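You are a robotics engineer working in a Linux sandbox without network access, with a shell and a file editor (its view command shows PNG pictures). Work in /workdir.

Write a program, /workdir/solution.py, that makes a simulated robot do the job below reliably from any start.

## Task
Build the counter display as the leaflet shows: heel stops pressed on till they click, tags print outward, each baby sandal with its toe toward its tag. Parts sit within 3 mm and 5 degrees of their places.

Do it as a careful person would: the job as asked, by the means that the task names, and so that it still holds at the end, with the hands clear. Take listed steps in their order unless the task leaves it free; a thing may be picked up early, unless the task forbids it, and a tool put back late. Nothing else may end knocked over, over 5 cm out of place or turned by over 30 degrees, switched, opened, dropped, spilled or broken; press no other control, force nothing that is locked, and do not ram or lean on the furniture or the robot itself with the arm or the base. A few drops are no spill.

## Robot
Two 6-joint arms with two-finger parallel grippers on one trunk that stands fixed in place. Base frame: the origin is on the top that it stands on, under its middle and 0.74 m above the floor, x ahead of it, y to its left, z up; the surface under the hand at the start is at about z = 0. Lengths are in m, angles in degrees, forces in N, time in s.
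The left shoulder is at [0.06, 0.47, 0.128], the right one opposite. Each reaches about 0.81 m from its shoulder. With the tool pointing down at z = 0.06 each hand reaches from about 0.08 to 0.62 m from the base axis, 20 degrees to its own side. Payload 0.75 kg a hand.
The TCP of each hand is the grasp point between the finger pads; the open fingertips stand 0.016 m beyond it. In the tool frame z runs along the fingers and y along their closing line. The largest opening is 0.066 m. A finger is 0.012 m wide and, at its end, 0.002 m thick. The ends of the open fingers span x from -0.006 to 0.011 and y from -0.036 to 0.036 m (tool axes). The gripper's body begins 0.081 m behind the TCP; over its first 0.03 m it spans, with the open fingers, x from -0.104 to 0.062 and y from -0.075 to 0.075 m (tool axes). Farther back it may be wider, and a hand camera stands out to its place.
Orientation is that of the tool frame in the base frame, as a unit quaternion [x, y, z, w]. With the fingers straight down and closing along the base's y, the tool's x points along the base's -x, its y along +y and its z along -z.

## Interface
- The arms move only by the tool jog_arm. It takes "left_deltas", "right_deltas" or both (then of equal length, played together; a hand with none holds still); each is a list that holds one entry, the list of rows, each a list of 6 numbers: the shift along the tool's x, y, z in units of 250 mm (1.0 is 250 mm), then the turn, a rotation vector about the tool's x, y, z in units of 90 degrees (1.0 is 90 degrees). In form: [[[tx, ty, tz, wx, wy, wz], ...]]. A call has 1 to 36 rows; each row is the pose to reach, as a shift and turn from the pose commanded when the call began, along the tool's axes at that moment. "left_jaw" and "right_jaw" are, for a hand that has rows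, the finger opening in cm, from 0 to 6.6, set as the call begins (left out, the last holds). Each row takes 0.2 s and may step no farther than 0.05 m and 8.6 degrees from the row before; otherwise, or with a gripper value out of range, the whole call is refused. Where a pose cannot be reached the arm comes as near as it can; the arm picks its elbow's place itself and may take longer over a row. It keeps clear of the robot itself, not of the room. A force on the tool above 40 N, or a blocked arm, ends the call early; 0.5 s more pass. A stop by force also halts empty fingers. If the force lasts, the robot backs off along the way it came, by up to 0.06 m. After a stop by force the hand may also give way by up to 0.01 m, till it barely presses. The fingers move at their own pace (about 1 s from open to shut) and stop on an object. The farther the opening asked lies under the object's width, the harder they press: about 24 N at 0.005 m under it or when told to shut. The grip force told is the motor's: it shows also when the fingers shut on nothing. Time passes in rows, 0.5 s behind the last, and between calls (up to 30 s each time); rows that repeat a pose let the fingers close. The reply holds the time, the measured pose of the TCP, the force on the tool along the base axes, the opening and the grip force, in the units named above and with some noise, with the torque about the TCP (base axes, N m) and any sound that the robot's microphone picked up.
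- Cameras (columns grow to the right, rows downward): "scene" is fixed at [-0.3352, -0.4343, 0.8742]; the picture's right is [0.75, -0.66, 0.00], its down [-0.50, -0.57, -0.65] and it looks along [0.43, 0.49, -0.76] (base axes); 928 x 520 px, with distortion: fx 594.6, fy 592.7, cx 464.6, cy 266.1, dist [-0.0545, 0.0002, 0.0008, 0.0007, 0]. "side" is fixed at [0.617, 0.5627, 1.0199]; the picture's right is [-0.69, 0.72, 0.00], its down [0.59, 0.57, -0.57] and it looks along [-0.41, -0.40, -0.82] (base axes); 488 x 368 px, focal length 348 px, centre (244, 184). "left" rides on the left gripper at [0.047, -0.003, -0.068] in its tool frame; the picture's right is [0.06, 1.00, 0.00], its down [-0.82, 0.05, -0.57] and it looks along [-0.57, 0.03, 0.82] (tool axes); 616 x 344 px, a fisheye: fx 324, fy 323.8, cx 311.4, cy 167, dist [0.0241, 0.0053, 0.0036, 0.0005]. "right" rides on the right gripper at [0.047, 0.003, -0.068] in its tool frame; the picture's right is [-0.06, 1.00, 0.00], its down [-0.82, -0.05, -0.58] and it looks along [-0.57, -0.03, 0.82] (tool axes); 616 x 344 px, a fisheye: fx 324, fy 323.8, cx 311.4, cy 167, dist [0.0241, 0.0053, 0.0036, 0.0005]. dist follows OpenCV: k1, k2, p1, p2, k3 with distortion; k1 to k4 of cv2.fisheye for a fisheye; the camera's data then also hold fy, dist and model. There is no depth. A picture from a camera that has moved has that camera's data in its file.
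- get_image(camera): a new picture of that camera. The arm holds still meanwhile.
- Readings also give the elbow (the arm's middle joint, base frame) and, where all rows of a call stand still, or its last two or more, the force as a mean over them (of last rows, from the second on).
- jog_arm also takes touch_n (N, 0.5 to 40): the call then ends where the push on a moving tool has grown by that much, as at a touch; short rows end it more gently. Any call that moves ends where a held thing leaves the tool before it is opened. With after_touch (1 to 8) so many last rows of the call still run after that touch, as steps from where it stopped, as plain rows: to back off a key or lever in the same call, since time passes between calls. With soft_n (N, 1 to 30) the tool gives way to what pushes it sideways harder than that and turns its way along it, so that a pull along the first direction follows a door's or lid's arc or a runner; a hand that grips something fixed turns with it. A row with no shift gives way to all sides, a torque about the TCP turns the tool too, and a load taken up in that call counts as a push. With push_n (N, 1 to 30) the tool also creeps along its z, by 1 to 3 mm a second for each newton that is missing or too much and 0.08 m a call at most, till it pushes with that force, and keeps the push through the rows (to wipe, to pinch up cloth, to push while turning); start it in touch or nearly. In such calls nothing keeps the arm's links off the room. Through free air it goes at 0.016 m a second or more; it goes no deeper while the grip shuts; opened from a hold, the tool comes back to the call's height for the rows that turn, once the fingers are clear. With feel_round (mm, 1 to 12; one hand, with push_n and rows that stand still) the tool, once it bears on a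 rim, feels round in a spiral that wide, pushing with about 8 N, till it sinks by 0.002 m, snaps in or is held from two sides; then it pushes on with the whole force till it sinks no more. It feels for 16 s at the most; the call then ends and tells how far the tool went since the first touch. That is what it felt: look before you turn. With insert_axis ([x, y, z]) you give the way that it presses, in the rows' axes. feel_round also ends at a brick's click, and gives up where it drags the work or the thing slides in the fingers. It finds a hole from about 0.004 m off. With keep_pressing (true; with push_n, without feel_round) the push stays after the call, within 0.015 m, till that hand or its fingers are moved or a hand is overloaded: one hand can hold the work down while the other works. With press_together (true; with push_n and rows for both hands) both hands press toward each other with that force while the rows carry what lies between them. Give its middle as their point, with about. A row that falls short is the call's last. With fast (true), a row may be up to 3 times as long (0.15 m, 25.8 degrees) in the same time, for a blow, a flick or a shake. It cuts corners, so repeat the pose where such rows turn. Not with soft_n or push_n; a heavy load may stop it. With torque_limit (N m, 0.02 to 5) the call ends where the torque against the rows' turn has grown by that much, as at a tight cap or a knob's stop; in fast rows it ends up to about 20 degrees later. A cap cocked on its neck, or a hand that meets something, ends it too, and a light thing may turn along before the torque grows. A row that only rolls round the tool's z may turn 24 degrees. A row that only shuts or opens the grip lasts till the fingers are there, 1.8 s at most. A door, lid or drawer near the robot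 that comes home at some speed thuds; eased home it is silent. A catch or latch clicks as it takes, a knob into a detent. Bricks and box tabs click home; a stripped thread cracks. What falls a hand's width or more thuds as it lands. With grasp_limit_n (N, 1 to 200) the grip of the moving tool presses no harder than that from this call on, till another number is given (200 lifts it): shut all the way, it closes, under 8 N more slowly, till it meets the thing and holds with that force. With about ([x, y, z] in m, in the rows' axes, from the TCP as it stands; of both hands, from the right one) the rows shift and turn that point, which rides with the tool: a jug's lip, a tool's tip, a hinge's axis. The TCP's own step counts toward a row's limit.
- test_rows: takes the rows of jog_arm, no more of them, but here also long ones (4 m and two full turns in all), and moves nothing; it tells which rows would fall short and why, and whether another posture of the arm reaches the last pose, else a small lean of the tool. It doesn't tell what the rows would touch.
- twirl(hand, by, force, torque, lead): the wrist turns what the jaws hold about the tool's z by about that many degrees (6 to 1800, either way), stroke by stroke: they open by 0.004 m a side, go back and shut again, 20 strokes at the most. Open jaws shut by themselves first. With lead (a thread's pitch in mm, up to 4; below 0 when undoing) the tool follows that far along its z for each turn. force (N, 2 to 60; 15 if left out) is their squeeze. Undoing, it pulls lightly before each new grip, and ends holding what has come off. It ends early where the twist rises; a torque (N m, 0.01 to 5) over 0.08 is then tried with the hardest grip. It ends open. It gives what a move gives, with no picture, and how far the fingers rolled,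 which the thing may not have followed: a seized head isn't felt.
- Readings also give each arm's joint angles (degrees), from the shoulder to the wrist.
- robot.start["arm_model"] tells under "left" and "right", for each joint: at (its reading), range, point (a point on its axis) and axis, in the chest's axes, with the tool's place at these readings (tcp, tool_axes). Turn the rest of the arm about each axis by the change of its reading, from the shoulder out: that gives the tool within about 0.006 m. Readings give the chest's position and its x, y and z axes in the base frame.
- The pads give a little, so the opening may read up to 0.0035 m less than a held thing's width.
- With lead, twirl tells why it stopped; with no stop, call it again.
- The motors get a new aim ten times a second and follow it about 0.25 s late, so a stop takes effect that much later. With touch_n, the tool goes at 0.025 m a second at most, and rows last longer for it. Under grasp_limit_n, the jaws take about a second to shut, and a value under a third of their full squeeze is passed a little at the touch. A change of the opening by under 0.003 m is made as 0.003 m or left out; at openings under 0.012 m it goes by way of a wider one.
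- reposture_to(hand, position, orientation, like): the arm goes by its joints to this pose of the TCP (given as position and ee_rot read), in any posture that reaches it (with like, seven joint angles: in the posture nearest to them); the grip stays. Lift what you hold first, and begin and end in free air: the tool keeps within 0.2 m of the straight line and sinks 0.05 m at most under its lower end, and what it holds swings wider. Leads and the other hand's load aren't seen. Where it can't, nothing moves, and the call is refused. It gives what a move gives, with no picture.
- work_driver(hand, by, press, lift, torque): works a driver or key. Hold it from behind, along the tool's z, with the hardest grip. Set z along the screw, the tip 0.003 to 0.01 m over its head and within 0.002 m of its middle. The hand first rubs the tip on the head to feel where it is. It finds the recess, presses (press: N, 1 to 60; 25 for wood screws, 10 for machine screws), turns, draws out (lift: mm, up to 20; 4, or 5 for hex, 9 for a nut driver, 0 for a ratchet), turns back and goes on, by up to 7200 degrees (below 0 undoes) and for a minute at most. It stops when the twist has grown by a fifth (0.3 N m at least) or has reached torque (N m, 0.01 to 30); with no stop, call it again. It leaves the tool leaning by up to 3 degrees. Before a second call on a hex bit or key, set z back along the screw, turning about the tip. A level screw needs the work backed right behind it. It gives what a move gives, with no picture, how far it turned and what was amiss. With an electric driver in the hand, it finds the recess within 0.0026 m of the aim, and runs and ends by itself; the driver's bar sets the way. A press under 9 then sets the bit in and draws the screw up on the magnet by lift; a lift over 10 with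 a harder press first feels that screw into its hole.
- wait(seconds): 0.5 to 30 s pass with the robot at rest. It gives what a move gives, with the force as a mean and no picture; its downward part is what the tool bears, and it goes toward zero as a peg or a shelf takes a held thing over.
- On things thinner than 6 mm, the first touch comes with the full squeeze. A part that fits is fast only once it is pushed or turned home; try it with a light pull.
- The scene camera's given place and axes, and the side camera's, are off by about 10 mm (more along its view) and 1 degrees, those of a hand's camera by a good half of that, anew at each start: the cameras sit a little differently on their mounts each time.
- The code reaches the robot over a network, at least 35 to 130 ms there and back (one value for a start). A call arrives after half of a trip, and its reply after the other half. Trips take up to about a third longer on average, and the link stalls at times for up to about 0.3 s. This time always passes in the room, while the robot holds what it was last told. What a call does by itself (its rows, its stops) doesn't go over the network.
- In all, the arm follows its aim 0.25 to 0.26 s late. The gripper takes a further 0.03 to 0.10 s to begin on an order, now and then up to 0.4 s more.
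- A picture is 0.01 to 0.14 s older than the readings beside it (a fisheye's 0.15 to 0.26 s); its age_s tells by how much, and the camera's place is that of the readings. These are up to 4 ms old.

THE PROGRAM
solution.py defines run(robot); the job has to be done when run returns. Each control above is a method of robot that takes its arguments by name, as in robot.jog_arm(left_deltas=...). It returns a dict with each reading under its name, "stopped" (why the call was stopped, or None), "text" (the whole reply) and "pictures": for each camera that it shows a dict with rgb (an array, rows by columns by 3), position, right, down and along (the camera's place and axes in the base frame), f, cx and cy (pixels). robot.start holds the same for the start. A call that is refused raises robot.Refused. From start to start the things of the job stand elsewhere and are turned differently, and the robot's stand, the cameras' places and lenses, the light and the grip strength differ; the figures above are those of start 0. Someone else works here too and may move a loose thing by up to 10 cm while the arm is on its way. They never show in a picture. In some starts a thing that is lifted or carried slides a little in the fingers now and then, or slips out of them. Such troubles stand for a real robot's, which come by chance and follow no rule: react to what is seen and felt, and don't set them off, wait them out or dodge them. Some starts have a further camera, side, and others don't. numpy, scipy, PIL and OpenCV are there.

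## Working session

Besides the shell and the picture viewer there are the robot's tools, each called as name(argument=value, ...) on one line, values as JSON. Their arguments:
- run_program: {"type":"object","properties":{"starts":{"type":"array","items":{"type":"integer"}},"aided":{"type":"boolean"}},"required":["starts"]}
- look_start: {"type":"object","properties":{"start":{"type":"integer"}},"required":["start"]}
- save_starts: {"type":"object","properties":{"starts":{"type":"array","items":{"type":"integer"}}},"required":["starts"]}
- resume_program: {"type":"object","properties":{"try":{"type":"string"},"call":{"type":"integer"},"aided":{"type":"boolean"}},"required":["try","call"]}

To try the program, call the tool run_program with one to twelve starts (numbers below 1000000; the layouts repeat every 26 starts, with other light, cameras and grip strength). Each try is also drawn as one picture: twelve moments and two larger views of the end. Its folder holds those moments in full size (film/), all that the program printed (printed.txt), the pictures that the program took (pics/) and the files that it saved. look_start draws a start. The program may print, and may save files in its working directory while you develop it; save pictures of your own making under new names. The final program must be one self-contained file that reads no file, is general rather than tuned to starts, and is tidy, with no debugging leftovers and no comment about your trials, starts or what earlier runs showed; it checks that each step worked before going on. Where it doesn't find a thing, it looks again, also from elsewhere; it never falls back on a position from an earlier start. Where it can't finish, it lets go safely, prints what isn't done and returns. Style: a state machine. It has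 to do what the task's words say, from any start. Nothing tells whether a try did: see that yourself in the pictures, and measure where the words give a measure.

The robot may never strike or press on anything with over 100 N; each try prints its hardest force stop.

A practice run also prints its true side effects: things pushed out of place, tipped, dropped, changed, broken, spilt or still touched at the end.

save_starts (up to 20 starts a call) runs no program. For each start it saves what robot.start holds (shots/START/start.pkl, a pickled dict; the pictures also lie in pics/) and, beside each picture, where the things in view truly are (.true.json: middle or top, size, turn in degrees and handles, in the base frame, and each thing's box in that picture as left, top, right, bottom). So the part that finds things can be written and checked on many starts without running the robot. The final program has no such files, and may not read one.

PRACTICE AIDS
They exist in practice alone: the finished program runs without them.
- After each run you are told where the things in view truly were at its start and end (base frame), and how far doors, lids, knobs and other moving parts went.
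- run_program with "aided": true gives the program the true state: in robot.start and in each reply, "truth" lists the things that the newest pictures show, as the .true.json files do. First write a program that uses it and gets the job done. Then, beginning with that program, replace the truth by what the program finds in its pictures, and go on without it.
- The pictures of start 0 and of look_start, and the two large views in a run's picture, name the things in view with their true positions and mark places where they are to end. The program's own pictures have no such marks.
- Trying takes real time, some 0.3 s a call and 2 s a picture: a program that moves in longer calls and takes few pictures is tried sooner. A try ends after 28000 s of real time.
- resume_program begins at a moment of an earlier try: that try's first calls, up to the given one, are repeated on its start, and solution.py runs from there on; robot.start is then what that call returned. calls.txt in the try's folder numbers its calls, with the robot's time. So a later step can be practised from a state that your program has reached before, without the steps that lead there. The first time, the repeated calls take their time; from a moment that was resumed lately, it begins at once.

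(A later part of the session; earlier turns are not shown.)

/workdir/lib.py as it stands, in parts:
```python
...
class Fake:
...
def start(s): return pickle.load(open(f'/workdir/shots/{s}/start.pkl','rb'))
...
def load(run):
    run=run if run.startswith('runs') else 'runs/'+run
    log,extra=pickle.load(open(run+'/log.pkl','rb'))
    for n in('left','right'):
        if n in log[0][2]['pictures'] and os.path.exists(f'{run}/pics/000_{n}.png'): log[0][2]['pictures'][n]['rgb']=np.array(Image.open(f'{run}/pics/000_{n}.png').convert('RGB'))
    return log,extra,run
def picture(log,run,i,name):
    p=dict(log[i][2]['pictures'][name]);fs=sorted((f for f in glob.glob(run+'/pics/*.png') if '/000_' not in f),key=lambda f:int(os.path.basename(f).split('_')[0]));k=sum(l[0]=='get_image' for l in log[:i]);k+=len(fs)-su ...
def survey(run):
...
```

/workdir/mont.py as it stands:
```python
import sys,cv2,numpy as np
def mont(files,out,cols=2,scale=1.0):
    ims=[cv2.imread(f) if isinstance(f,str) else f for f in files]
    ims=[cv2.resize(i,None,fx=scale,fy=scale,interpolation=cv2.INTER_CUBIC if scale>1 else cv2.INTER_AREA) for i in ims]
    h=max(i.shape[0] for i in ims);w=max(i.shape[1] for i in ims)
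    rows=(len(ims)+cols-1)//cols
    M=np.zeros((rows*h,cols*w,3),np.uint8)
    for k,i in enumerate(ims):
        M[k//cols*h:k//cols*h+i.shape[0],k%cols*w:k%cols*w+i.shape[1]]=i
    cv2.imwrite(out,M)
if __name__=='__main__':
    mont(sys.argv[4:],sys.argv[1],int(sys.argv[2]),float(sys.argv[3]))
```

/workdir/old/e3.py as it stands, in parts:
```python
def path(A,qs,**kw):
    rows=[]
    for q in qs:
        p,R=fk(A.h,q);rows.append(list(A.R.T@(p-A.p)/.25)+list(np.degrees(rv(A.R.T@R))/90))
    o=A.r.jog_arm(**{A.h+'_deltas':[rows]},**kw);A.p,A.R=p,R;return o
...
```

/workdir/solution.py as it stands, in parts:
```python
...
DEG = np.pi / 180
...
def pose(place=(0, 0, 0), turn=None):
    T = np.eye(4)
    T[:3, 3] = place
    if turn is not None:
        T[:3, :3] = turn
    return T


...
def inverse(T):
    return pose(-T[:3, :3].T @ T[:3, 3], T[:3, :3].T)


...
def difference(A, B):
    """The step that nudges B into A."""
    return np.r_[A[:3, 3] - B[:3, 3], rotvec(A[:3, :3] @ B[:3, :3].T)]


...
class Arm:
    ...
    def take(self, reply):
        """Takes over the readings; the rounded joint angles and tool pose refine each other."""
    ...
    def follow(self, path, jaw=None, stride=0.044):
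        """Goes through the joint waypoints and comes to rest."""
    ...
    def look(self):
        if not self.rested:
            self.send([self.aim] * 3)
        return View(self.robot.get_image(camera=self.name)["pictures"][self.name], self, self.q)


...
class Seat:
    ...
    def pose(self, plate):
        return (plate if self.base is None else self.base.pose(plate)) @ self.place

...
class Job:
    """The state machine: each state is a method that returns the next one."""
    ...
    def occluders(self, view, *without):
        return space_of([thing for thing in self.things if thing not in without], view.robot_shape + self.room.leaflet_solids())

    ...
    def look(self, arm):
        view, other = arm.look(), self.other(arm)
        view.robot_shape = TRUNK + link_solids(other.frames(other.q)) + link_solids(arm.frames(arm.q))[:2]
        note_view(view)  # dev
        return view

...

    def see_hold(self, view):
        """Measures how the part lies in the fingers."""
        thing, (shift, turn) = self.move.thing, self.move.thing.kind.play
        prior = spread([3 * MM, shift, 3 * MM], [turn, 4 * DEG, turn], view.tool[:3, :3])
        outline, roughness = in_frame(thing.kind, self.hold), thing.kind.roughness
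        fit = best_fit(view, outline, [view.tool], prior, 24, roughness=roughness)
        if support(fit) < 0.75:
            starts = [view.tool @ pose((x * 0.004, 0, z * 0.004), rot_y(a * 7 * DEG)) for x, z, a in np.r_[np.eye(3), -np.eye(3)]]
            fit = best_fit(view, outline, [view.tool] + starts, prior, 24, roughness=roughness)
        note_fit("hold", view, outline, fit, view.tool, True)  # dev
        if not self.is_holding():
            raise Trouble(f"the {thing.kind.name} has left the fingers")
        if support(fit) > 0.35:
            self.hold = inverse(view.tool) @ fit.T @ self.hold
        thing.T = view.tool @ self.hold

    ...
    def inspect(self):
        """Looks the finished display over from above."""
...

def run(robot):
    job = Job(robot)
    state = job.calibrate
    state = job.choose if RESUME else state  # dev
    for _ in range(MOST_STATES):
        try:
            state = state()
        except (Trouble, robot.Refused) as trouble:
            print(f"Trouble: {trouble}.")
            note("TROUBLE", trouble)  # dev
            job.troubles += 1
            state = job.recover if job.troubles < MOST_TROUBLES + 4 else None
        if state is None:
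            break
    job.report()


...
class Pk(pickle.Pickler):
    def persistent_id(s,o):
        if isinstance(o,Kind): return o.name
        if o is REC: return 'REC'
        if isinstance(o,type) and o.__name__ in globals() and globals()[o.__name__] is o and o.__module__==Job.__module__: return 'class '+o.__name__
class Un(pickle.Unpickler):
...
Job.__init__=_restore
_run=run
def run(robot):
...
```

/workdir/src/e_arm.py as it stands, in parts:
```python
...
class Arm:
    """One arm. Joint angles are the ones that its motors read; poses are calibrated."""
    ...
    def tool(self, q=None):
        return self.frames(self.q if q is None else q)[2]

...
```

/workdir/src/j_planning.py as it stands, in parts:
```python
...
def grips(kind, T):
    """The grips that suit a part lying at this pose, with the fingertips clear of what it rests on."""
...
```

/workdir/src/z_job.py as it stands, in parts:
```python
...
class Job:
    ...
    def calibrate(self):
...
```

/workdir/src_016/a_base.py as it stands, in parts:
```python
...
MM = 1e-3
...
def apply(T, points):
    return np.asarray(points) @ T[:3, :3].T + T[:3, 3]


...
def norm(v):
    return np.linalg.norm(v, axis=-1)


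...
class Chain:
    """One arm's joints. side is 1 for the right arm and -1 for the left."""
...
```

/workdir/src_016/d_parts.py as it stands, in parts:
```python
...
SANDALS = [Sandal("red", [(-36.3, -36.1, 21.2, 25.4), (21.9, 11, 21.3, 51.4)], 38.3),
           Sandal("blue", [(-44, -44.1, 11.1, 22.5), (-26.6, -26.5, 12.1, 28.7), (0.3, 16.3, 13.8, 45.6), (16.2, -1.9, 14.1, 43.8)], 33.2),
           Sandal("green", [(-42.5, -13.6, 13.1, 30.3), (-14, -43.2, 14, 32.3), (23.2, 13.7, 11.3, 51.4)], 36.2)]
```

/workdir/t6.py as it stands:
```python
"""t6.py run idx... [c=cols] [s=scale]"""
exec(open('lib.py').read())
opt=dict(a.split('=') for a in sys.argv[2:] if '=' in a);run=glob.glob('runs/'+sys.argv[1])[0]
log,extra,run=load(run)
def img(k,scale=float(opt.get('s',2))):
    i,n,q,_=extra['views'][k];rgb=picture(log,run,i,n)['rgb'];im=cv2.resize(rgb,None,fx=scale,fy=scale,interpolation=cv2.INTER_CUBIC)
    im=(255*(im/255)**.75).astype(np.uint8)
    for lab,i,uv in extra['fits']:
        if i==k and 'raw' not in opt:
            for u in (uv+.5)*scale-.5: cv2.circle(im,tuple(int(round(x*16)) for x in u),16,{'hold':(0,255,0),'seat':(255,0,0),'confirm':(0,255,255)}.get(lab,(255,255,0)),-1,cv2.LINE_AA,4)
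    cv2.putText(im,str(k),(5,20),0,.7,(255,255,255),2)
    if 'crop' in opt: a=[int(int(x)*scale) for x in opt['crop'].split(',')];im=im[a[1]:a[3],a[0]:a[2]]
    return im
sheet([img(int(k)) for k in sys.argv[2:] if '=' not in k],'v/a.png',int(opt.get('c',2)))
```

View /workdir/v/a.png

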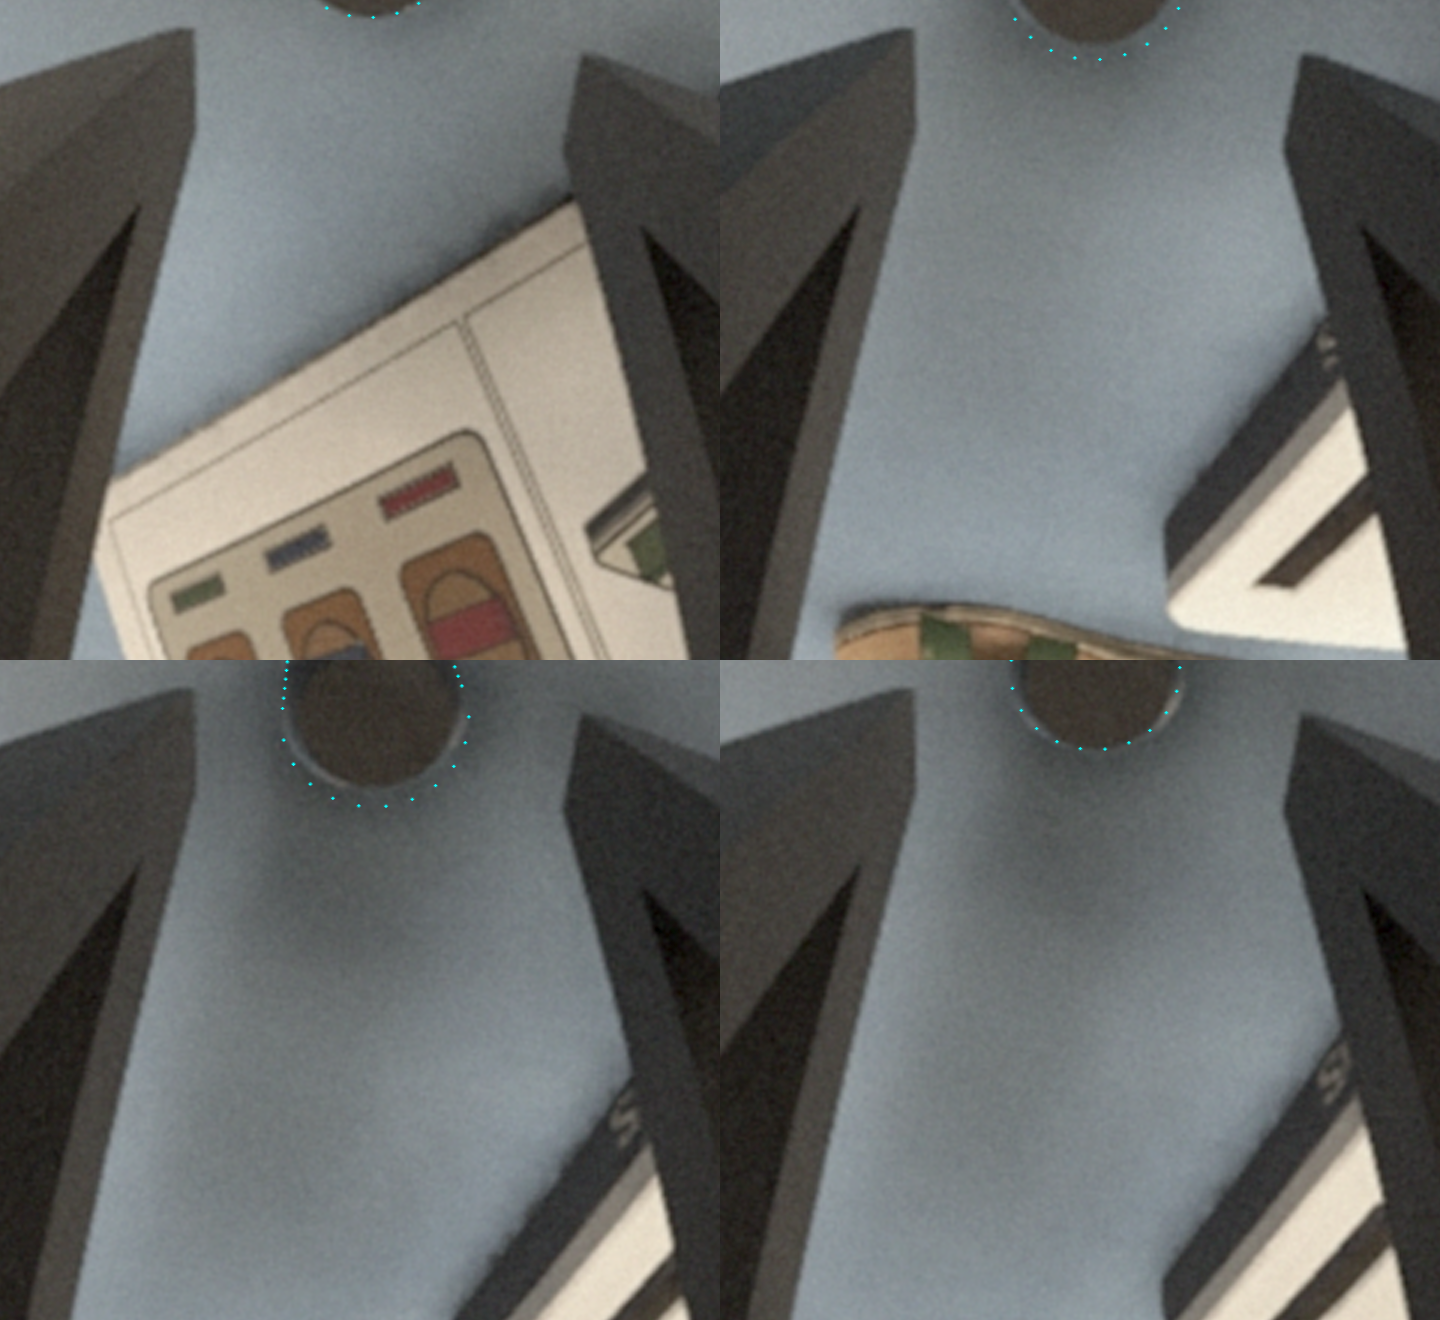

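```bash
cd /workdir && python3 t6.py 019_start6 34 37 79 83 87 89 90 94 98 102 104 97 crop=250,0,370,130 s=3 c=4; cp v/a.png v/s1.png;  python3 t6.py 019_start6 113 114 115 116 117 118 125 111 crop=170,0,450,200 s=1.8 c=3; cp v/a.png v/s2.png; grep -v "miss\|down\|sink" runs/019_start6/notes.txt | sed -n '/^519 /,$p' | cut -c1-170 | head -22
```

```text
519 t838   hold v125 25/29 [ -6.   -1.6   5.3   0.5 -18.1  -0.5]
519 t838 MOVE blue tag (99.2 206.8 6.8 | -0.2 -15.9 90.0) -> relay (112.0 160.0 0.0 | 0.0 0.0 90.0) right tilt 19 19 open 58 cost 0.5 0.0
521 t841   hold v126 28/28 [-0.2 -0.1  0.3 -0.1  0.4 -0.1]
524 t845   set [ 0.6  0.2 -1.6 -0.   0.  -0.2] [-0.1, -0.8, 5.5] 25.7
528 t849   confirm v127 34/35 [ 0.6 -0.  -2.6  0.1 -0.   0.5]
528 t849 MOVE blue tag (112.6 160.0 -2.6 | -0.0 -0.1 90.5) -> blue tag in the middle column left tilt 20 20 open 58 cost 0.0 0.6
532 t861   confirm v128 18/44 [-0.  -2.  -0.6 -0.  -0.  -0.5]
532 t861 TROUBLE the blue tag is not where it was
539 t872    still green sandal 113/134 paint 0.89 view 1.0 [ 0.4 -0.9 -0.2 -0.  -0.   0.3]
539 t872 found [('blue tag', '(112.9 159.1 -0.5 | -0.0 0.0 89.6)')]
539 t872 MOVE blue tag (112.9 159.1 -0.5 | -0.0 0.0 89.6) -> blue tag in the middle column left tilt 20 20 open 58 cost 0.0 0.6
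541 t877   confirm v131 11/44 [-0.1 -0.7 -0.5 -0.  -0.   0.4]
541 t877 TROUBLE the blue tag is not where it was
548 t887    still green sandal 108/138 paint 0.88 view 1.0 [ 0.6 -0.9 -0.1 -0.  -0.   0.3]
548 t887 found [('blue tag', '(112.9 158.8 -0.6 | 0.0 0.0 89.5)')]
548 t887 MOVE blue tag (112.9 158.8 -0.6 | 0.0 0.0 89.5) -> blue tag in the middle column left tilt 20 20 open 58 cost 0.0 0.6
550 t892   confirm v134 14/44 [-0.3 -0.5 -0.6 -0.  -0.   0. ]
550 t892 TROUBLE the blue tag is not where it was
557 t902    still green sandal 114/136 paint 0.87 view 1.0 [ 0.3 -0.6 -0.   0.  -0.   0.2]
557 t902 found [('blue tag', '(112.7 159.2 -0.2 | -0.0 0.0 89.3)')]
557 t902 MOVE blue tag (112.7 159.2 -0.2 | -0.0 0.0 89.3) -> blue tag in the middle column left tilt 20 20 open 58 cost 0.0 0.6
559 t907   confirm v137 16/44 [ 0.3 -0.7 -0.6 -0.1 -0.   0.7]
```

View /workdir/v/s1.png

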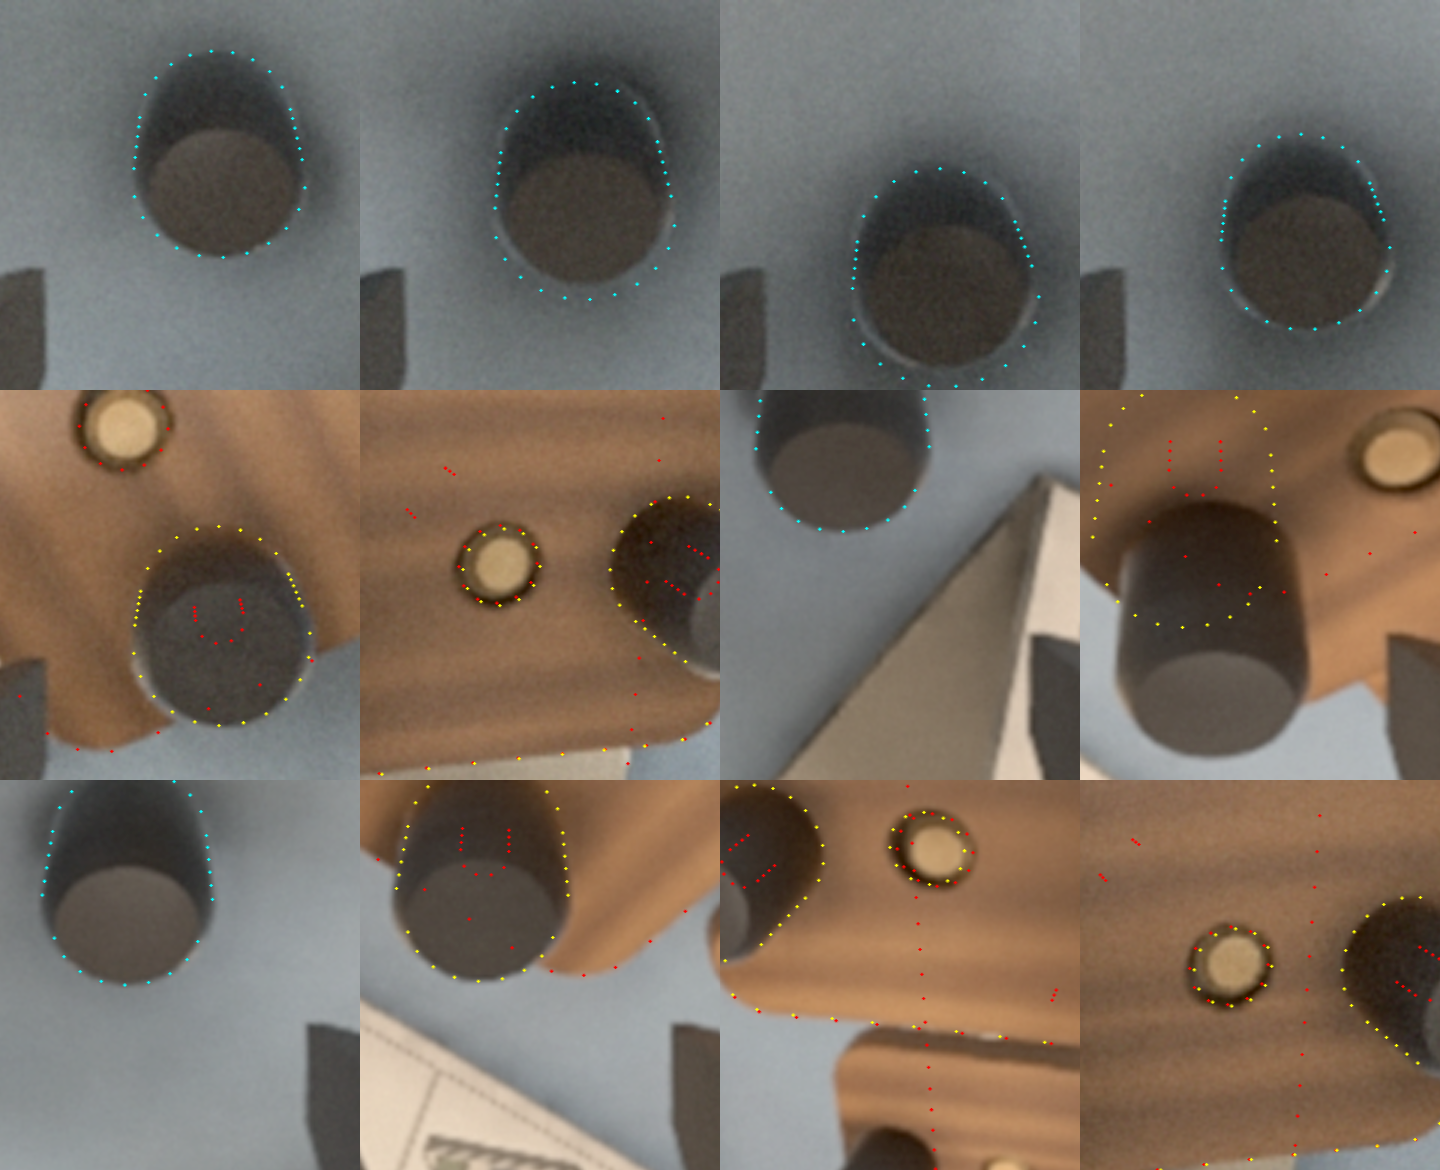

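View /workdir/v/s2.png

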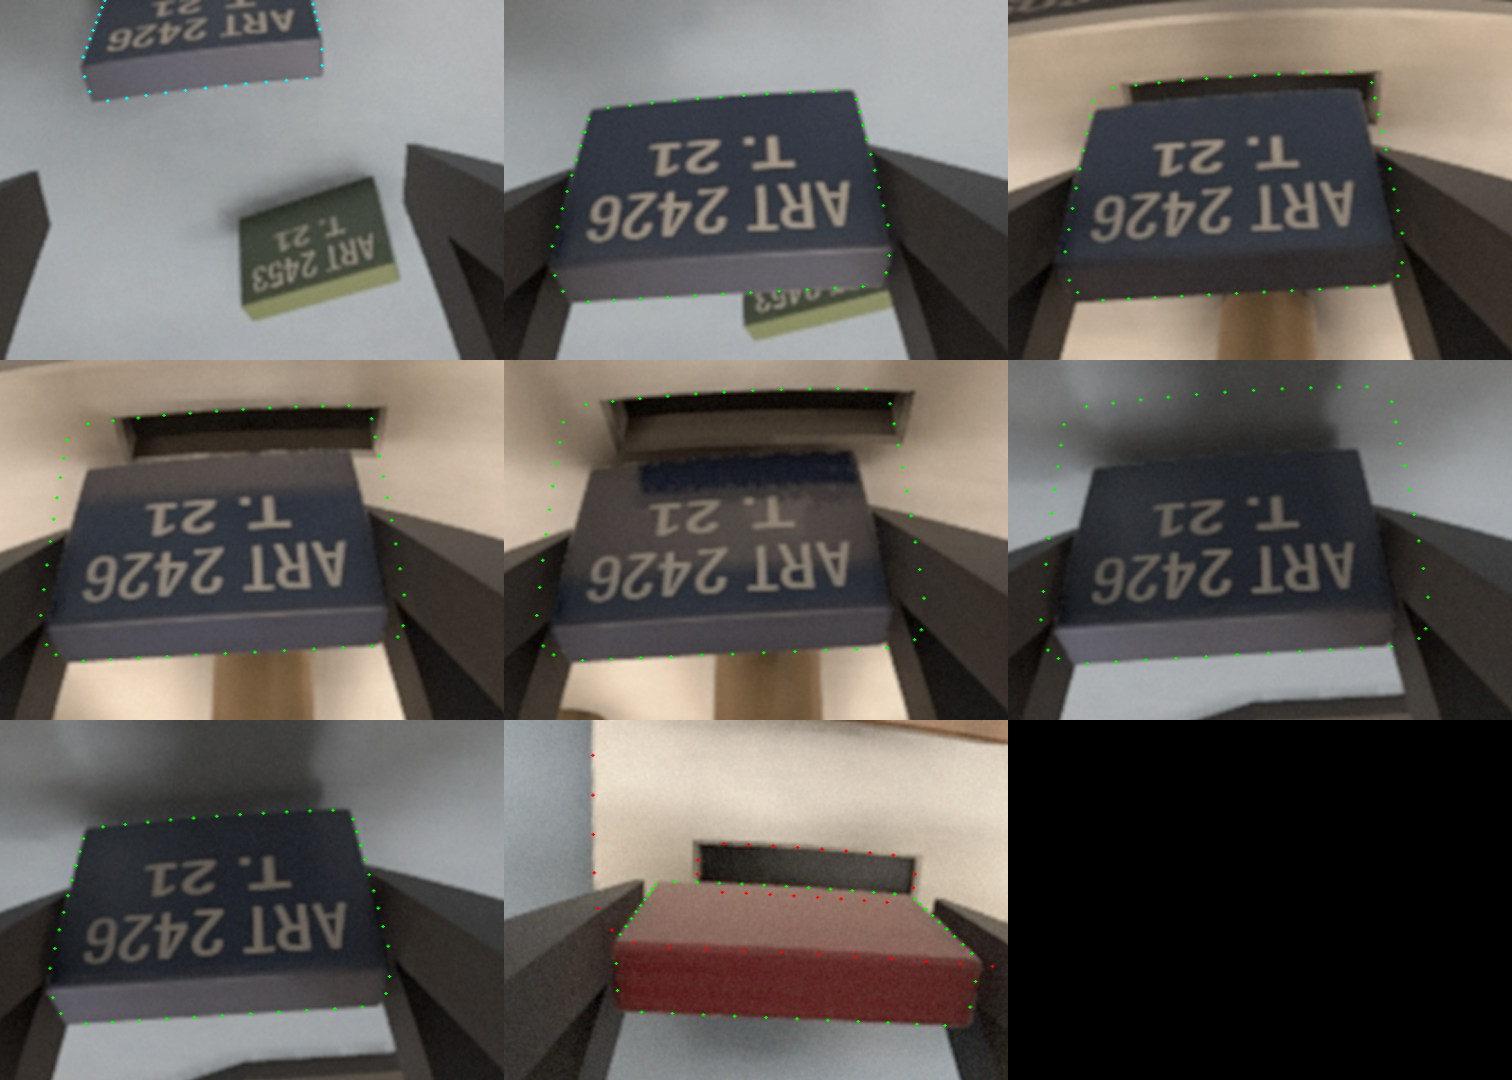

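```bash
cd /workdir && python3 t6.py 019_start6 128 131 crop=170,0,450,200 s=2.5 c=2; cp v/a.png v/s1.png; python3 t6.py 019_start5 115 116 121 122 137 138 145 146 crop=140,0,480,344 s=1.3 c=4; cp v/a.png v/s2.png; cat > t16.py <<'E'
exec(open('lib.py').read())
for run in('019_start5','019_start6'):
  log,extra,run=load(run);D=[]
  for k,(i,n,q,_) in enumerate(extra['views']):
    a=Arm(Fake(log[0][2]),n) if k==0 else a
    ch=Chain(1 if n=='right' else -1);p=log[i][2]['pictures'][n]
    D.append((k,n=='left',*((np.array(p['position'])-apply(ch.tool(q),(0.0469,ch.side*.0028,-.068)))/MM),p.get('age_s',0)))
  D=np.array(D)
  for side in(0,1):
    m=D[:,1]==side;d=D[m,2:5]-np.median(D[m,2:5],0)
    print(run,side,np.std(d,0),[(int(k),x.round(1)) for k,x in zip(D[m,0],d) if norm(x)>.7],D[m,5].min(),D[m,5].max())
print(log[379][1].keys(),log[379][2]['text']);print(np.array(log[379][1]['right_deltas'][0])*250)
print(log[378][2]['right_position'],log[381][2]['right_position'])
E
python3 t16.py
```

```text
runs/019_start5 0 [0.19 0.22 0.18] [(20, array([ 0.2, -0.7, -0.1]))] 0.191 0.224
runs/019_start5 1 [0.18 0.16 0.18] [(35, array([-0. , -0.1,  0.7]))] 0.194 0.226
runs/019_start6 0 [0.18 0.22 0.19] [] 0.152 0.184
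runs/019_start6 1 [0.17 0.17 0.15] [] 0.191 0.222
dict_keys(['right_deltas']) t: 626.1
left_position: [0.3336, 0.4167, 0.2745]
left_ee_rot: [0.121, 0.993, 0.008, -0.014]
left_force: [2.7, 0.1, 1.0]
left_mean force: [1.92, 0.19, 0.3]
left_torque: [-0.01, -0.03, -0.01]
left_gripper_width: 0.0658
left_finger_force: 0.0
left_joint angles: [11.5, -13.6, 0.0, 95.9, -0.7, 99.4, -2.6]
left_elbow: [0.0468, 0.4731, 0.4342]
right_position: [0.3952, 0.0963, 0.1665]
right_ee_rot: [-0.453, 0.857, 0.164, 0.181]
right_force: [-5.3, -7.1, -2.6]
right_mean force: [-5.26, -8.29, -1.6]
right_torque: [0.07, -0.09, 0.03]
right_gripper_width: 0.0334
right_finger_force: 0.2
right_joint angles: [57.6, 54.2, 0.0, 19.0, 6.0, 79.2, 2.2]
right_elbow: [0.209, -0.235, 0.2548]
right joints allow a turn about the tool's z of: [170.0, -170.0]
chest position: [-0.0001, -0.0001, 0.1279]
chest axes: [[1.0, 0.0, 0.0], [0.0, 1.0, 0.0], [0.0, 0.0, 1.0]]
[[ -6.6    1.24 -10.06  -0.24  -0.22   0.62]
 [-11.38   2.87 -19.81  -0.49  -0.16  -0.22]
 [-16.05   4.52 -29.57  -0.77  -0.07  -1.43]
 [-16.05   4.52 -29.57  -0.77  -0.07  -1.43]
 [-16.05   4.52 -29.57  -0.77  -0.07  -1.43]]
[0.3974, 0.0969, 0.1316] [0.3955, 0.0964, 0.1693]
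```

View /workdir/v/s1.png

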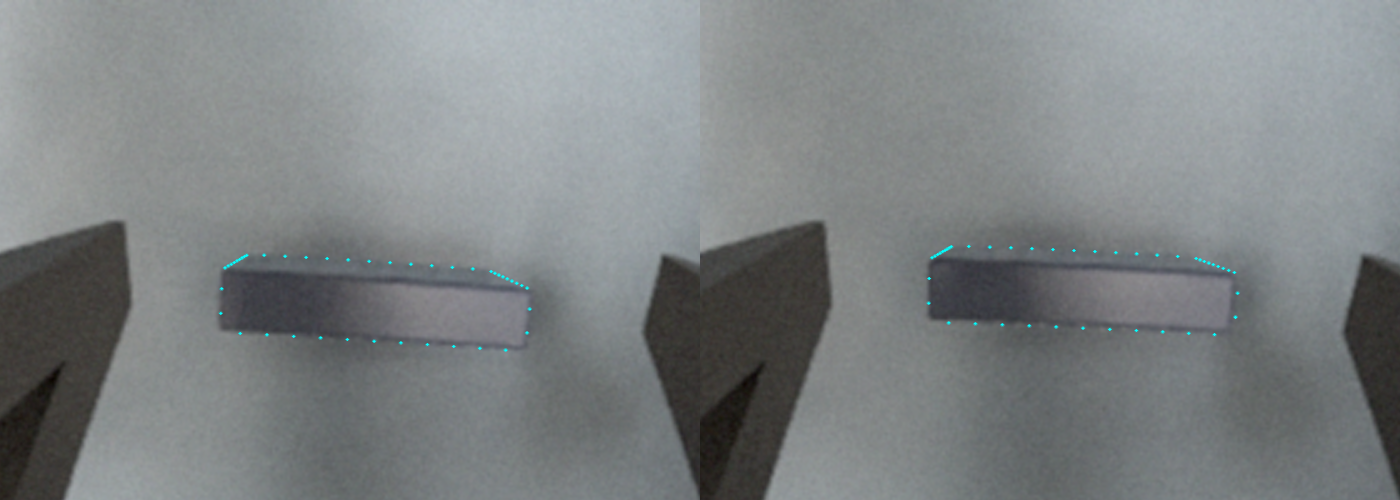

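View /workdir/v/s2.png

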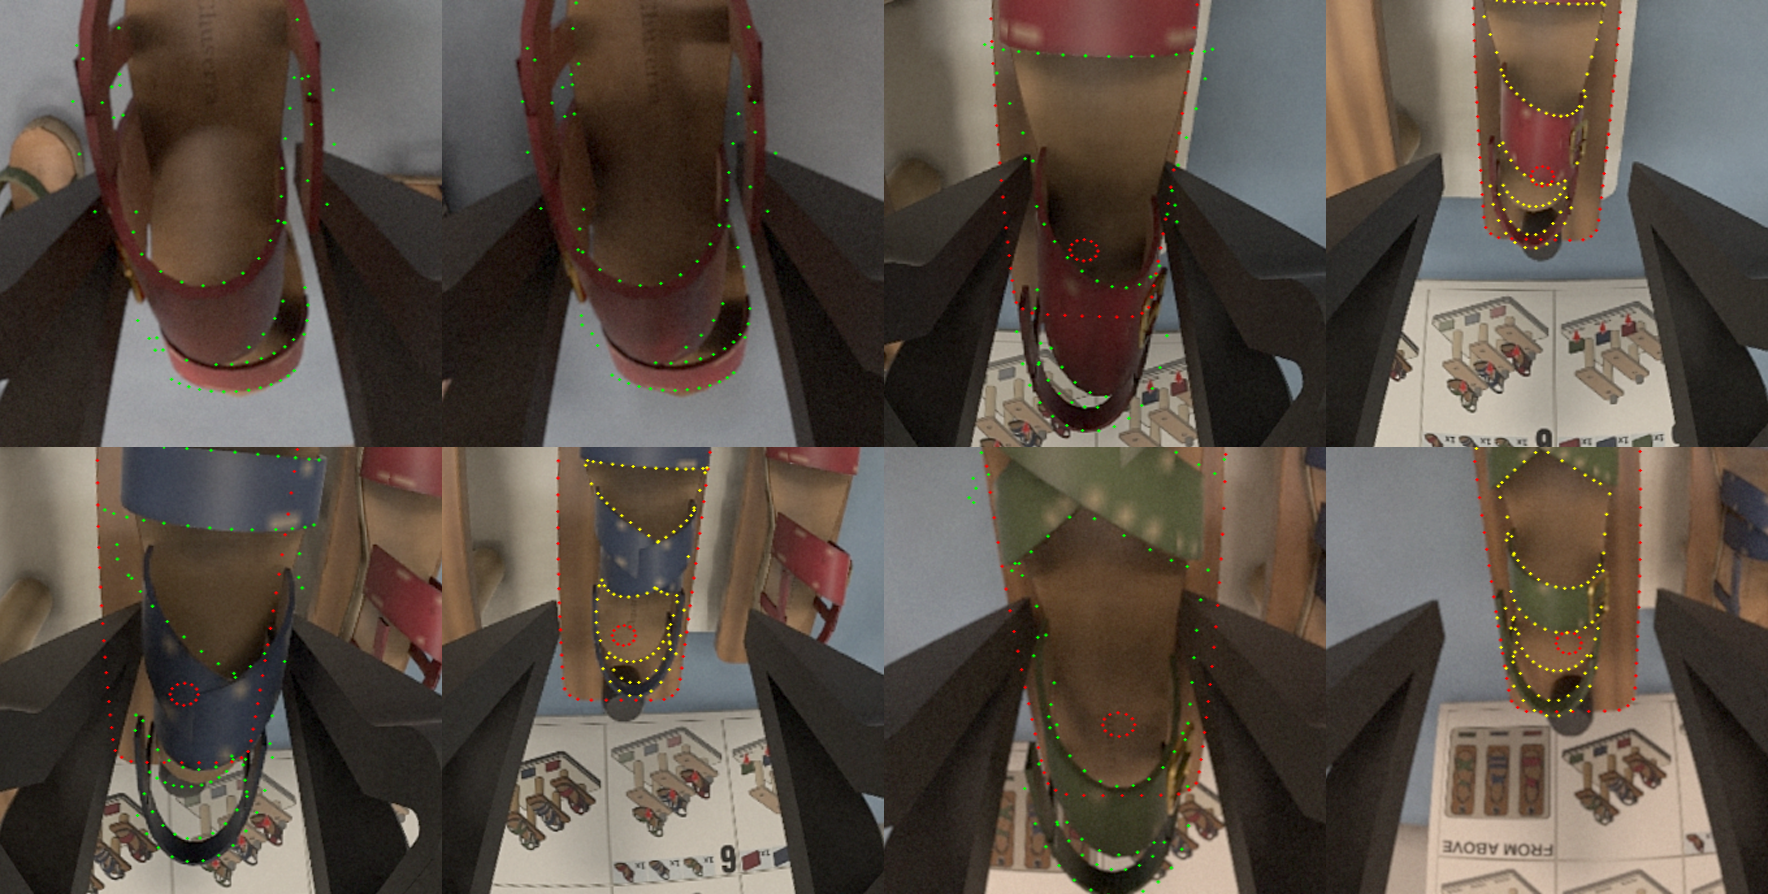

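```bash
cd /workdir && ls runs/019_start5 | head; cp -r src src_019; cp solution.py src_019/solution_019.txt
cat > replay.py <<'E'
"""replay.py run solution : reruns a recorded try offline and stores the best_fit calls"""
import sys,os,pickle,glob,numpy as np,inspect
from PIL import Image
run=os.path.abspath('runs/'+sys.argv[1]);src=open(sys.argv[2]).read()
log,extra=pickle.load(open(run+'/log.pkl','rb'))
fs=sorted((f for f in glob.glob(run+'/pics/*.png') if '/000_' not in f),key=lambda f:int(os.path.basename(f).split('_')[0]))
class R:
    class Refused(Exception): pass
    def __init__(s):
        s.start=log[0][2];s.k=0;s.p=0
        for n in('left','right'): s.start['pictures'][n]['rgb']=np.array(Image.open(f'{run}/pics/000_{n}.png').convert('RGB'))
    def __getattr__(s,name):
        def call(**k):
            s.k+=1;n,_,r=log[s.k];assert n==name,(s.k,n,name)
            if name=='get_image': r['pictures'][k['camera']]['rgb']=np.array(Image.open(fs[s.p]).convert('RGB'));s.p+=1
            return r
        return call
os.makedirs('/tmp/rp'+sys.argv[1],exist_ok=True);os.chdir('/tmp/rp'+sys.argv[1])
exec(src.replace('def run(robot)','def run_(robot)').replace('_run=run','_run=run_'))
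calls=[];_bf=best_fit;_lg=Job.let_go
def best_fit(view,outline,starts,prior,widest,occluders=None,roughness=0.0):
    fit=_bf(view,outline,starts,prior,widest,occluders,roughness);f=inspect.stack()[1];L=f.frame.f_locals;job=L['self']
    kind=(L.get('thing') or L.get('seat') or job.seat).kind.name
    calls.append(dict(label=f.function,kind=kind,view=view.index,tool=view.tool,T=view.T,opening=view.opening,starts=starts,prior=prior,widest=widest,occ=occluders and [tuple(s) for s in occluders.solids],fit=tuple(fit),hold=job.hold,grip=job.move and job.move.pick.grip.T,
      outline=getattr(outline,'__name__',''),call=len(REC.log)-1));return fit
def let_go(self):
    r=_lg(self);a=self.arm;keep=a.reply;a.take(REC.log[-3][2]);calls.append(dict(label='release',tool=a.tool(),kind=self.move.thing.kind.name,grip=self.move.pick.grip.T,call=len(REC.log)-1));a.take(keep);return r
Job.let_go=let_go;Job.checkpoint=None;checkpoint=lambda job:0
run_(R());pickle.dump(calls,open(run+'/fits.pkl','wb'));print(len(calls))
E
(python3 replay.py 019_start5 src_019/solution_019.txt | tail -2) & python3 replay.py 019_start6 src_019/solution_019.txt | tail -2; wait
cat > t17.py <<'E'
exec(open('lib.py').read())
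C=pickle.load(open('runs/019_start5/fits.pkl','rb'));U=np.repeat([MM,DEG],3)
for k,c in enumerate(C):
    if c['label']=='release' and 'sandal' in c['kind']:
        v=next(d for d in C[k:] if d['label'] in('verify','confirm'));h=[d for d in C[:k] if d['label']=='see_hold'][-1]
        true=inverse(c['tool'])@v['fit'][0];ideal=inverse(c['grip']);fit=inverse(h['tool'])@h['fit'][0]@h['hold']
        f=lambda A:difference(c['grip']@A@pose((.012,0,.006)),pose((.012,0,.006)))/U
        print(c['kind'],'flip' if c['grip'][0,0]>0 else 'std ','true',f(true),'fit',f(fit))
E
python3 t17.py
```

```text
calls.txt
cp
film
film.png
log.pkl
notes.txt
pics
printed.txt
solution.py
The display is built.
227
Not done: blue tag in the middle column; green tag in the right column; red sandal in the left column; blue sandal in the middle column; green sandal in the right column.
169
red sandal flip true [ 4.12 -0.19  2.19 -0.18 -0.09  3.01] fit [-0.2  -0.15 -0.13 -0.39  0.04 -0.18]
red sandal std  true [0.02 1.3  0.14 0.75 1.34 0.24] fit [-0.35  2.46  0.6   0.27  0.9   1.32]
red sandal std  true [-0.4  -4.34 -0.38 -0.02  0.61 -0.44] fit [-0.  0.  0.  0.  0.  0.]
red sandal std  true [ 0.3   3.44  1.18 -2.23 -0.44 -0.37] fit [ 0.59 -0.94  1.27 -2.91 -0.51 -0.89]
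blue sandal std  true [ 0.33  2.15 -1.26 -1.7  -0.75  0.56] fit [ 0.25  1.28 -2.96 -1.86 -0.56  1.31]
blue sandal std  true [-0.97  3.19 -1.   -1.17  0.39  0.05] fit [ 0.08 -1.08 -0.16 -1.51 -0.05 -0.33]
blue sandal std  true [ 0.55  1.25 -0.68 -1.09 -0.36 -0.26] fit [-0.44  2.51 -0.9  -0.3   0.68  0.5 ]
green sandal std  true [-0.86 -0.53 -0.49  3.22 -0.94 -0.29] fit [ 1.62  3.45 -0.86  3.65 -0.68  1.31]
green sandal std  true [ 0.36 -1.98 -0.03  2.23 -1.22  0.03] fit [ 3.75  1.81 -1.38  2.29 -1.82 -1.49]
green sandal std  true [-1.06 -3.26 -0.57  0.52  0.67 -1.3 ] fit [-0.    0.43 -0.02  0.94  0.04  0.4 ]
```

```bash
cd /workdir && cat > t17.py <<'E'
exec(open('lib.py').read())
np.set_printoptions(precision=1,suppress=True,linewidth=200,sign=' ',floatmode='fixed')
C=pickle.load(open('runs/019_start5/fits.pkl','rb'));U=np.repeat([MM,DEG],3)
log,extra,run=load('019_start5');arms={n:Arm(Fake(log[0][2]),n) for n in('left','right')}
for n,a in arms.items(): a.calibrate(extra['faults'][n])
K={k.name:k for k in SANDALS};P=pose((.012,0,.006))
for k,c in enumerate(C):
    if c['label']=='release' and 'sandal' in c['kind']:
        v=next(d for d in C[k:] if d['label'] in('verify','confirm'));h=[d for d in C[:k] if d['label']=='see_hold'][-1];cf=[d for d in C[:k] if d['label']=='confirm'][-1]
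        G=min((g.T for g in grips(K[c['kind']],pose())),key=lambda T:norm(difference(T,c['grip'])*[1,1,1,.1,.1,.1]))
        n=[x for x in log[c['call']][1] if 'deltas' in x][0][:-7];a=arms[n]
        print(c['kind'],n,'fit',difference(G@inverse(h['tool'])@h['fit'][0]@h['hold']@P,P)/U)
        for i,ref,lab in [(cf['call']+j,cf,'pick') for j in(4,5)]+[(c['call']+j,v,'place') for j in range(-5,0)]:
            a.take(log[i][2]);print('   ',lab,i,difference(G@inverse(a.tool())@ref['fit'][0]@P,P)/U,log[i][2][n+'_force'],a.opening)
E
python3 t17.py
```

```text
red sandal right fit [-3.0  1.6 -2.2 -2.4  0.0 -2.8]
    pick 527 [ 0.1 -0.7 -0.1 -0.3 -0.2 -0.0] [-0.1, 0.4, 1.8] 0.0488
    pick 528 [ 0.9 -0.3  1.2 -0.1 -0.4 -0.0] [0.7, 0.7, 7.8] 0.033
    place 536 [  3.5  -3.2 -22.2  -3.5  -1.2   0.4] [0.8, 13.1, -2.0] 0.033
    place 537 [  5.1  -1.8 -18.1  -3.4  -1.6   0.4] [0.1, 1.0, 1.9] 0.033
    place 538 [ 1.5  1.4  0.5 -2.3 -0.3  0.4] [0.1, 2.4, 1.3] 0.033
    place 539 [ 1.3  1.4  0.1 -2.2 -0.1  0.4] [-0.9, -9.6, -0.9] 0.033
    place 540 [ 1.7 -0.6  0.9 -2.5 -0.4  0.5] [0.9, 9.7, 2.7] 0.0488
red sandal left fit [-0.4  2.5  0.6  0.3  0.9  1.3]
    pick 549 [-0.2  0.0  0.4  0.1  0.3  0.4] [-0.2, -0.9, 2.4] 0.0488
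    pick 550 [ 0.1  0.3  0.6  0.2  0.2  0.5] [-0.6, -0.7, 8.6] 0.0328
    place 558 [  0.0   0.7 -11.1   1.5   2.2   0.1] [-4.2, 4.0, -0.4] 0.0328
    place 559 [ 0.1  1.2 -0.4  0.9  1.4  0.2] [-3.2, 3.3, 2.6] 0.0328
    place 560 [-0.0  1.5  0.2  0.8  1.4  0.2] [-2.7, 2.4, 8.0] 0.0328
    place 561 [ 0.0  1.3  0.1  0.7  1.3  0.2] [-4.2, 4.8, 1.0] 0.0328
    place 562 [-0.4  1.1  0.4  0.7  1.4  0.3] [-2.4, 3.9, 0.9] 0.0488
red sandal left fit [ 0.4  4.6  1.4  3.7  0.5  0.3]
    pick 570 [ 0.6  0.1  1.0  0.1 -0.3  0.4] [0.3, -0.6, 3.3] 0.0488
    pick 571 [ 0.7  0.1  1.3  0.1 -0.3  0.4] [0.3, -0.5, 6.8] 0.033
    place 577 [ -0.7   3.6 -10.3   5.0   2.0  -0.2] [0.6, -0.8, 2.2] 0.033
    place 578 [-0.1  1.1  0.8  3.9  1.1 -0.2] [-2.2, 2.7, 3.8] 0.033
    place 579 [-0.3  1.1  1.0  3.9  1.1 -0.2] [-1.2, 2.3, 8.2] 0.033
    place 580 [ 0.0  0.3  0.7  3.7  1.1 -0.1] [-1.8, 3.4, 0.5] 0.033
    place 581 [ 0.4  0.8  0.9  3.8  1.0 -0.2] [2.1, -2.3, 2.0] 0.0488
red sandal left fit [ 0.6 -0.9  1.3 -2.9 -0.5 -0.9]
    pick 589 [ 0.1  0.1  1.6 -0.2 -0.2  0.2] [0.7, -0.6, 4.1] 0.049
    pick 590 [ 0.5  0.4  1.6 -0.3 -0.1  0.1] [0.1, 0.3, 4.7] 0.0328
    place 599 [ 0.7  1.6  0.9 -2.4 -0.5 -0.6] [-3.4, 2.8, 3.5] 0.0328
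    place 600 [ 0.7  2.1  1.0 -2.3 -0.4 -0.5] [-3.5, 3.8, 5.5] 0.0328
    place 601 [ 0.4  3.1  1.4 -2.3 -0.4 -0.4] [-4.2, 3.5, 9.7] 0.0328
    place 602 [ 0.3  3.4  1.2 -2.2 -0.4 -0.4] [-1.9, 2.4, 4.6] 0.0328
    place 603 [ 0.2  2.7  0.9 -2.4 -0.4 -0.5] [-1.0, 1.3, -0.9] 0.0488
blue sandal right fit [ 0.3  1.3 -3.0 -1.9 -0.6  1.3]
    pick 612 [-0.4 -0.0 -0.6 -0.1 -0.0  0.0] [1.2, -0.1, 4.0] 0.049
    pick 613 [ 0.5 -0.2  0.0  0.2 -0.2  0.4] [2.5, 2.7, 10.6] 0.0332
    place 619 [  3.7  -2.7 -23.3  -3.3  -1.5  -0.1] [0.7, 14.4, -1.8] 0.0332
    place 620 [  3.6  -2.3 -18.8  -3.2  -1.9   0.6] [-0.5, 1.9, 1.5] 0.0332
    place 621 [ 1.0  1.5 -2.0 -1.9 -0.9  0.6] [0.5, 1.3, 2.7] 0.0332
    place 622 [ 0.3  2.1 -1.3 -1.7 -0.7  0.6] [-1.3, -10.3, -0.5] 0.0332
    place 623 [-0.2  1.6 -1.5 -1.6 -0.9  0.8] [-1.1, -4.9, -0.5] 0.0492
blue sandal left fit [-0.5 -1.4 -0.1 -6.4 -0.9 -2.5]
    pick 632 [-0.2 -0.5 -0.1  0.1 -0.0  0.0] [-1.0, -1.1, 2.1] 0.0488
    pick 633 [ 0.5 -0.6  1.0 -0.1 -0.2  0.2] [0.2, -0.1, 5.1] 0.0332
    place 643 [-1.2  2.5 -1.4 -5.9 -0.3 -2.2] [-3.1, 4.1, 1.9] 0.0328
    place 644 [-1.2  2.5 -1.3 -5.9 -0.3 -2.2] [-2.1, 2.5, 5.0] 0.0328
    place 645 [-1.6  3.1 -1.2 -6.0 -0.4 -2.1] [-0.9, -0.7, 7.1] 0.0328
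    place 646 [-1.4  2.8 -1.3 -6.1 -0.5 -2.1] [-0.3, 1.1, 4.4] 0.0328
    place 647 [-1.3  3.1 -1.4 -6.0 -0.5 -2.1] [2.4, -4.5, 1.3] 0.0488
blue sandal left fit [-0.4  2.5 -0.9 -0.3  0.7  0.5]
    pick 655 [-0.1 -0.6 -0.9  0.2 -0.1 -0.1] [1.4, -1.7, 2.9] 0.0488
    pick 656 [ 0.3 -0.2 -0.6  0.3 -0.2  0.0] [-0.5, 2.3, 3.8] 0.0332
    place 667 [ 1.0  0.6 -0.8 -1.1 -0.2 -0.3] [-1.1, 3.1, 2.9] 0.0332
    place 668 [ 0.8  1.0 -0.7 -1.2 -0.2 -0.3] [-4.3, 7.5, 6.1] 0.0332
    place 669 [ 0.6  1.3 -0.6 -1.1 -0.2 -0.2] [-2.5, 3.4, 11.3] 0.0332
    place 670 [ 0.5  1.3 -0.7 -1.1 -0.4 -0.3] [-2.5, 3.2, 2.3] 0.0332
    place 671 [-0.5  1.2 -0.5 -1.1 -0.1 -0.3] [0.7, -1.1, 1.4] 0.0492
green sandal right fit [ 1.6  3.5 -0.9  3.7 -0.7  1.3]
    pick 680 [ 0.5  0.3 -0.1 -0.1  0.0 -0.1] [-0.1, 0.6, 2.5] 0.0492
    pick 681 [ 0.6  0.2  0.3 -0.1 -0.1 -0.1] [-0.3, 0.7, 4.7] 0.0328
    place 691 [ -0.2   1.6 -15.3   1.9  -0.0  -0.3] [-1.0, -0.4, 0.4] 0.0328
    place 692 [-0.4  0.2 -0.5  3.2 -0.9 -0.3] [-5.4, -7.3, 4.1] 0.0328
    place 693 [-0.5 -0.1 -0.4  3.1 -0.9 -0.3] [-2.6, -3.0, 7.7] 0.0328
    place 694 [-0.9 -0.5 -0.5  3.2 -0.9 -0.3] [4.1, 5.4, 9.1] 0.0328
    place 695 [-0.6 -0.3  0.9  3.3 -1.0 -0.3] [1.1, 3.2, 5.3] 0.0488
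green sandal right fit [ 3.7  1.8 -1.4  2.3 -1.8 -1.5]
    pick 703 [ 1.1 -0.0 -0.1 -0.0  0.0  0.0] [0.6, 0.2, 2.1] 0.0488
    pick 704 [ 1.1 -0.0  0.1 -0.0  0.0  0.0] [-0.1, 1.0, 2.8] 0.0332
    place 712 [ 0.8 -0.2 -0.0  2.4 -1.3  0.1] [-4.1, -7.3, 0.6] 0.0332
    place 713 [ 0.5 -1.0 -0.1  2.3 -1.3  0.1] [-4.5, -7.0, 3.9] 0.0332
    place 714 [ 0.5 -1.1  0.0  2.3 -1.3  0.1] [-1.3, -0.9, 8.0] 0.0332
    place 715 [ 0.4 -2.0 -0.0  2.2 -1.2  0.0] [1.0, 2.1, 6.9] 0.0332
    place 716 [ 0.8 -1.3  2.2  2.4 -1.4  0.4] [-1.8, -4.9, 1.7] 0.0492
green sandal right fit [ 1.8  2.6 -4.0  0.8 -0.5  2.4]
    pick 724 [-0.2  0.0 -3.0 -0.4  0.3  0.6] [1.4, 2.1, 1.2] 0.0492
    pick 725 [-0.1 -0.1 -3.0 -0.4  0.2  0.5] [-1.3, -2.1, -0.2] 0.033
    place 733 [ 1.1  0.1 -4.8  0.6  0.0  0.7] [-3.7, -6.9, 4.9] 0.0332
    place 734 [ 1.0 -0.6 -4.6  0.5  0.1  0.6] [-3.3, -5.7, 6.4] 0.0332
    place 735 [ 1.0 -0.8 -4.6  0.5  0.1  0.6] [-2.0, -1.9, 10.5] 0.0332
    place 736 [ 0.9 -1.2 -4.6  0.4  0.2  0.7] [2.4, 3.0, 4.0] 0.0332
    place 737 [ 0.9 -1.0 -4.3  0.4  0.1  0.7] [2.4, 3.1, 1.0] 0.0492
```

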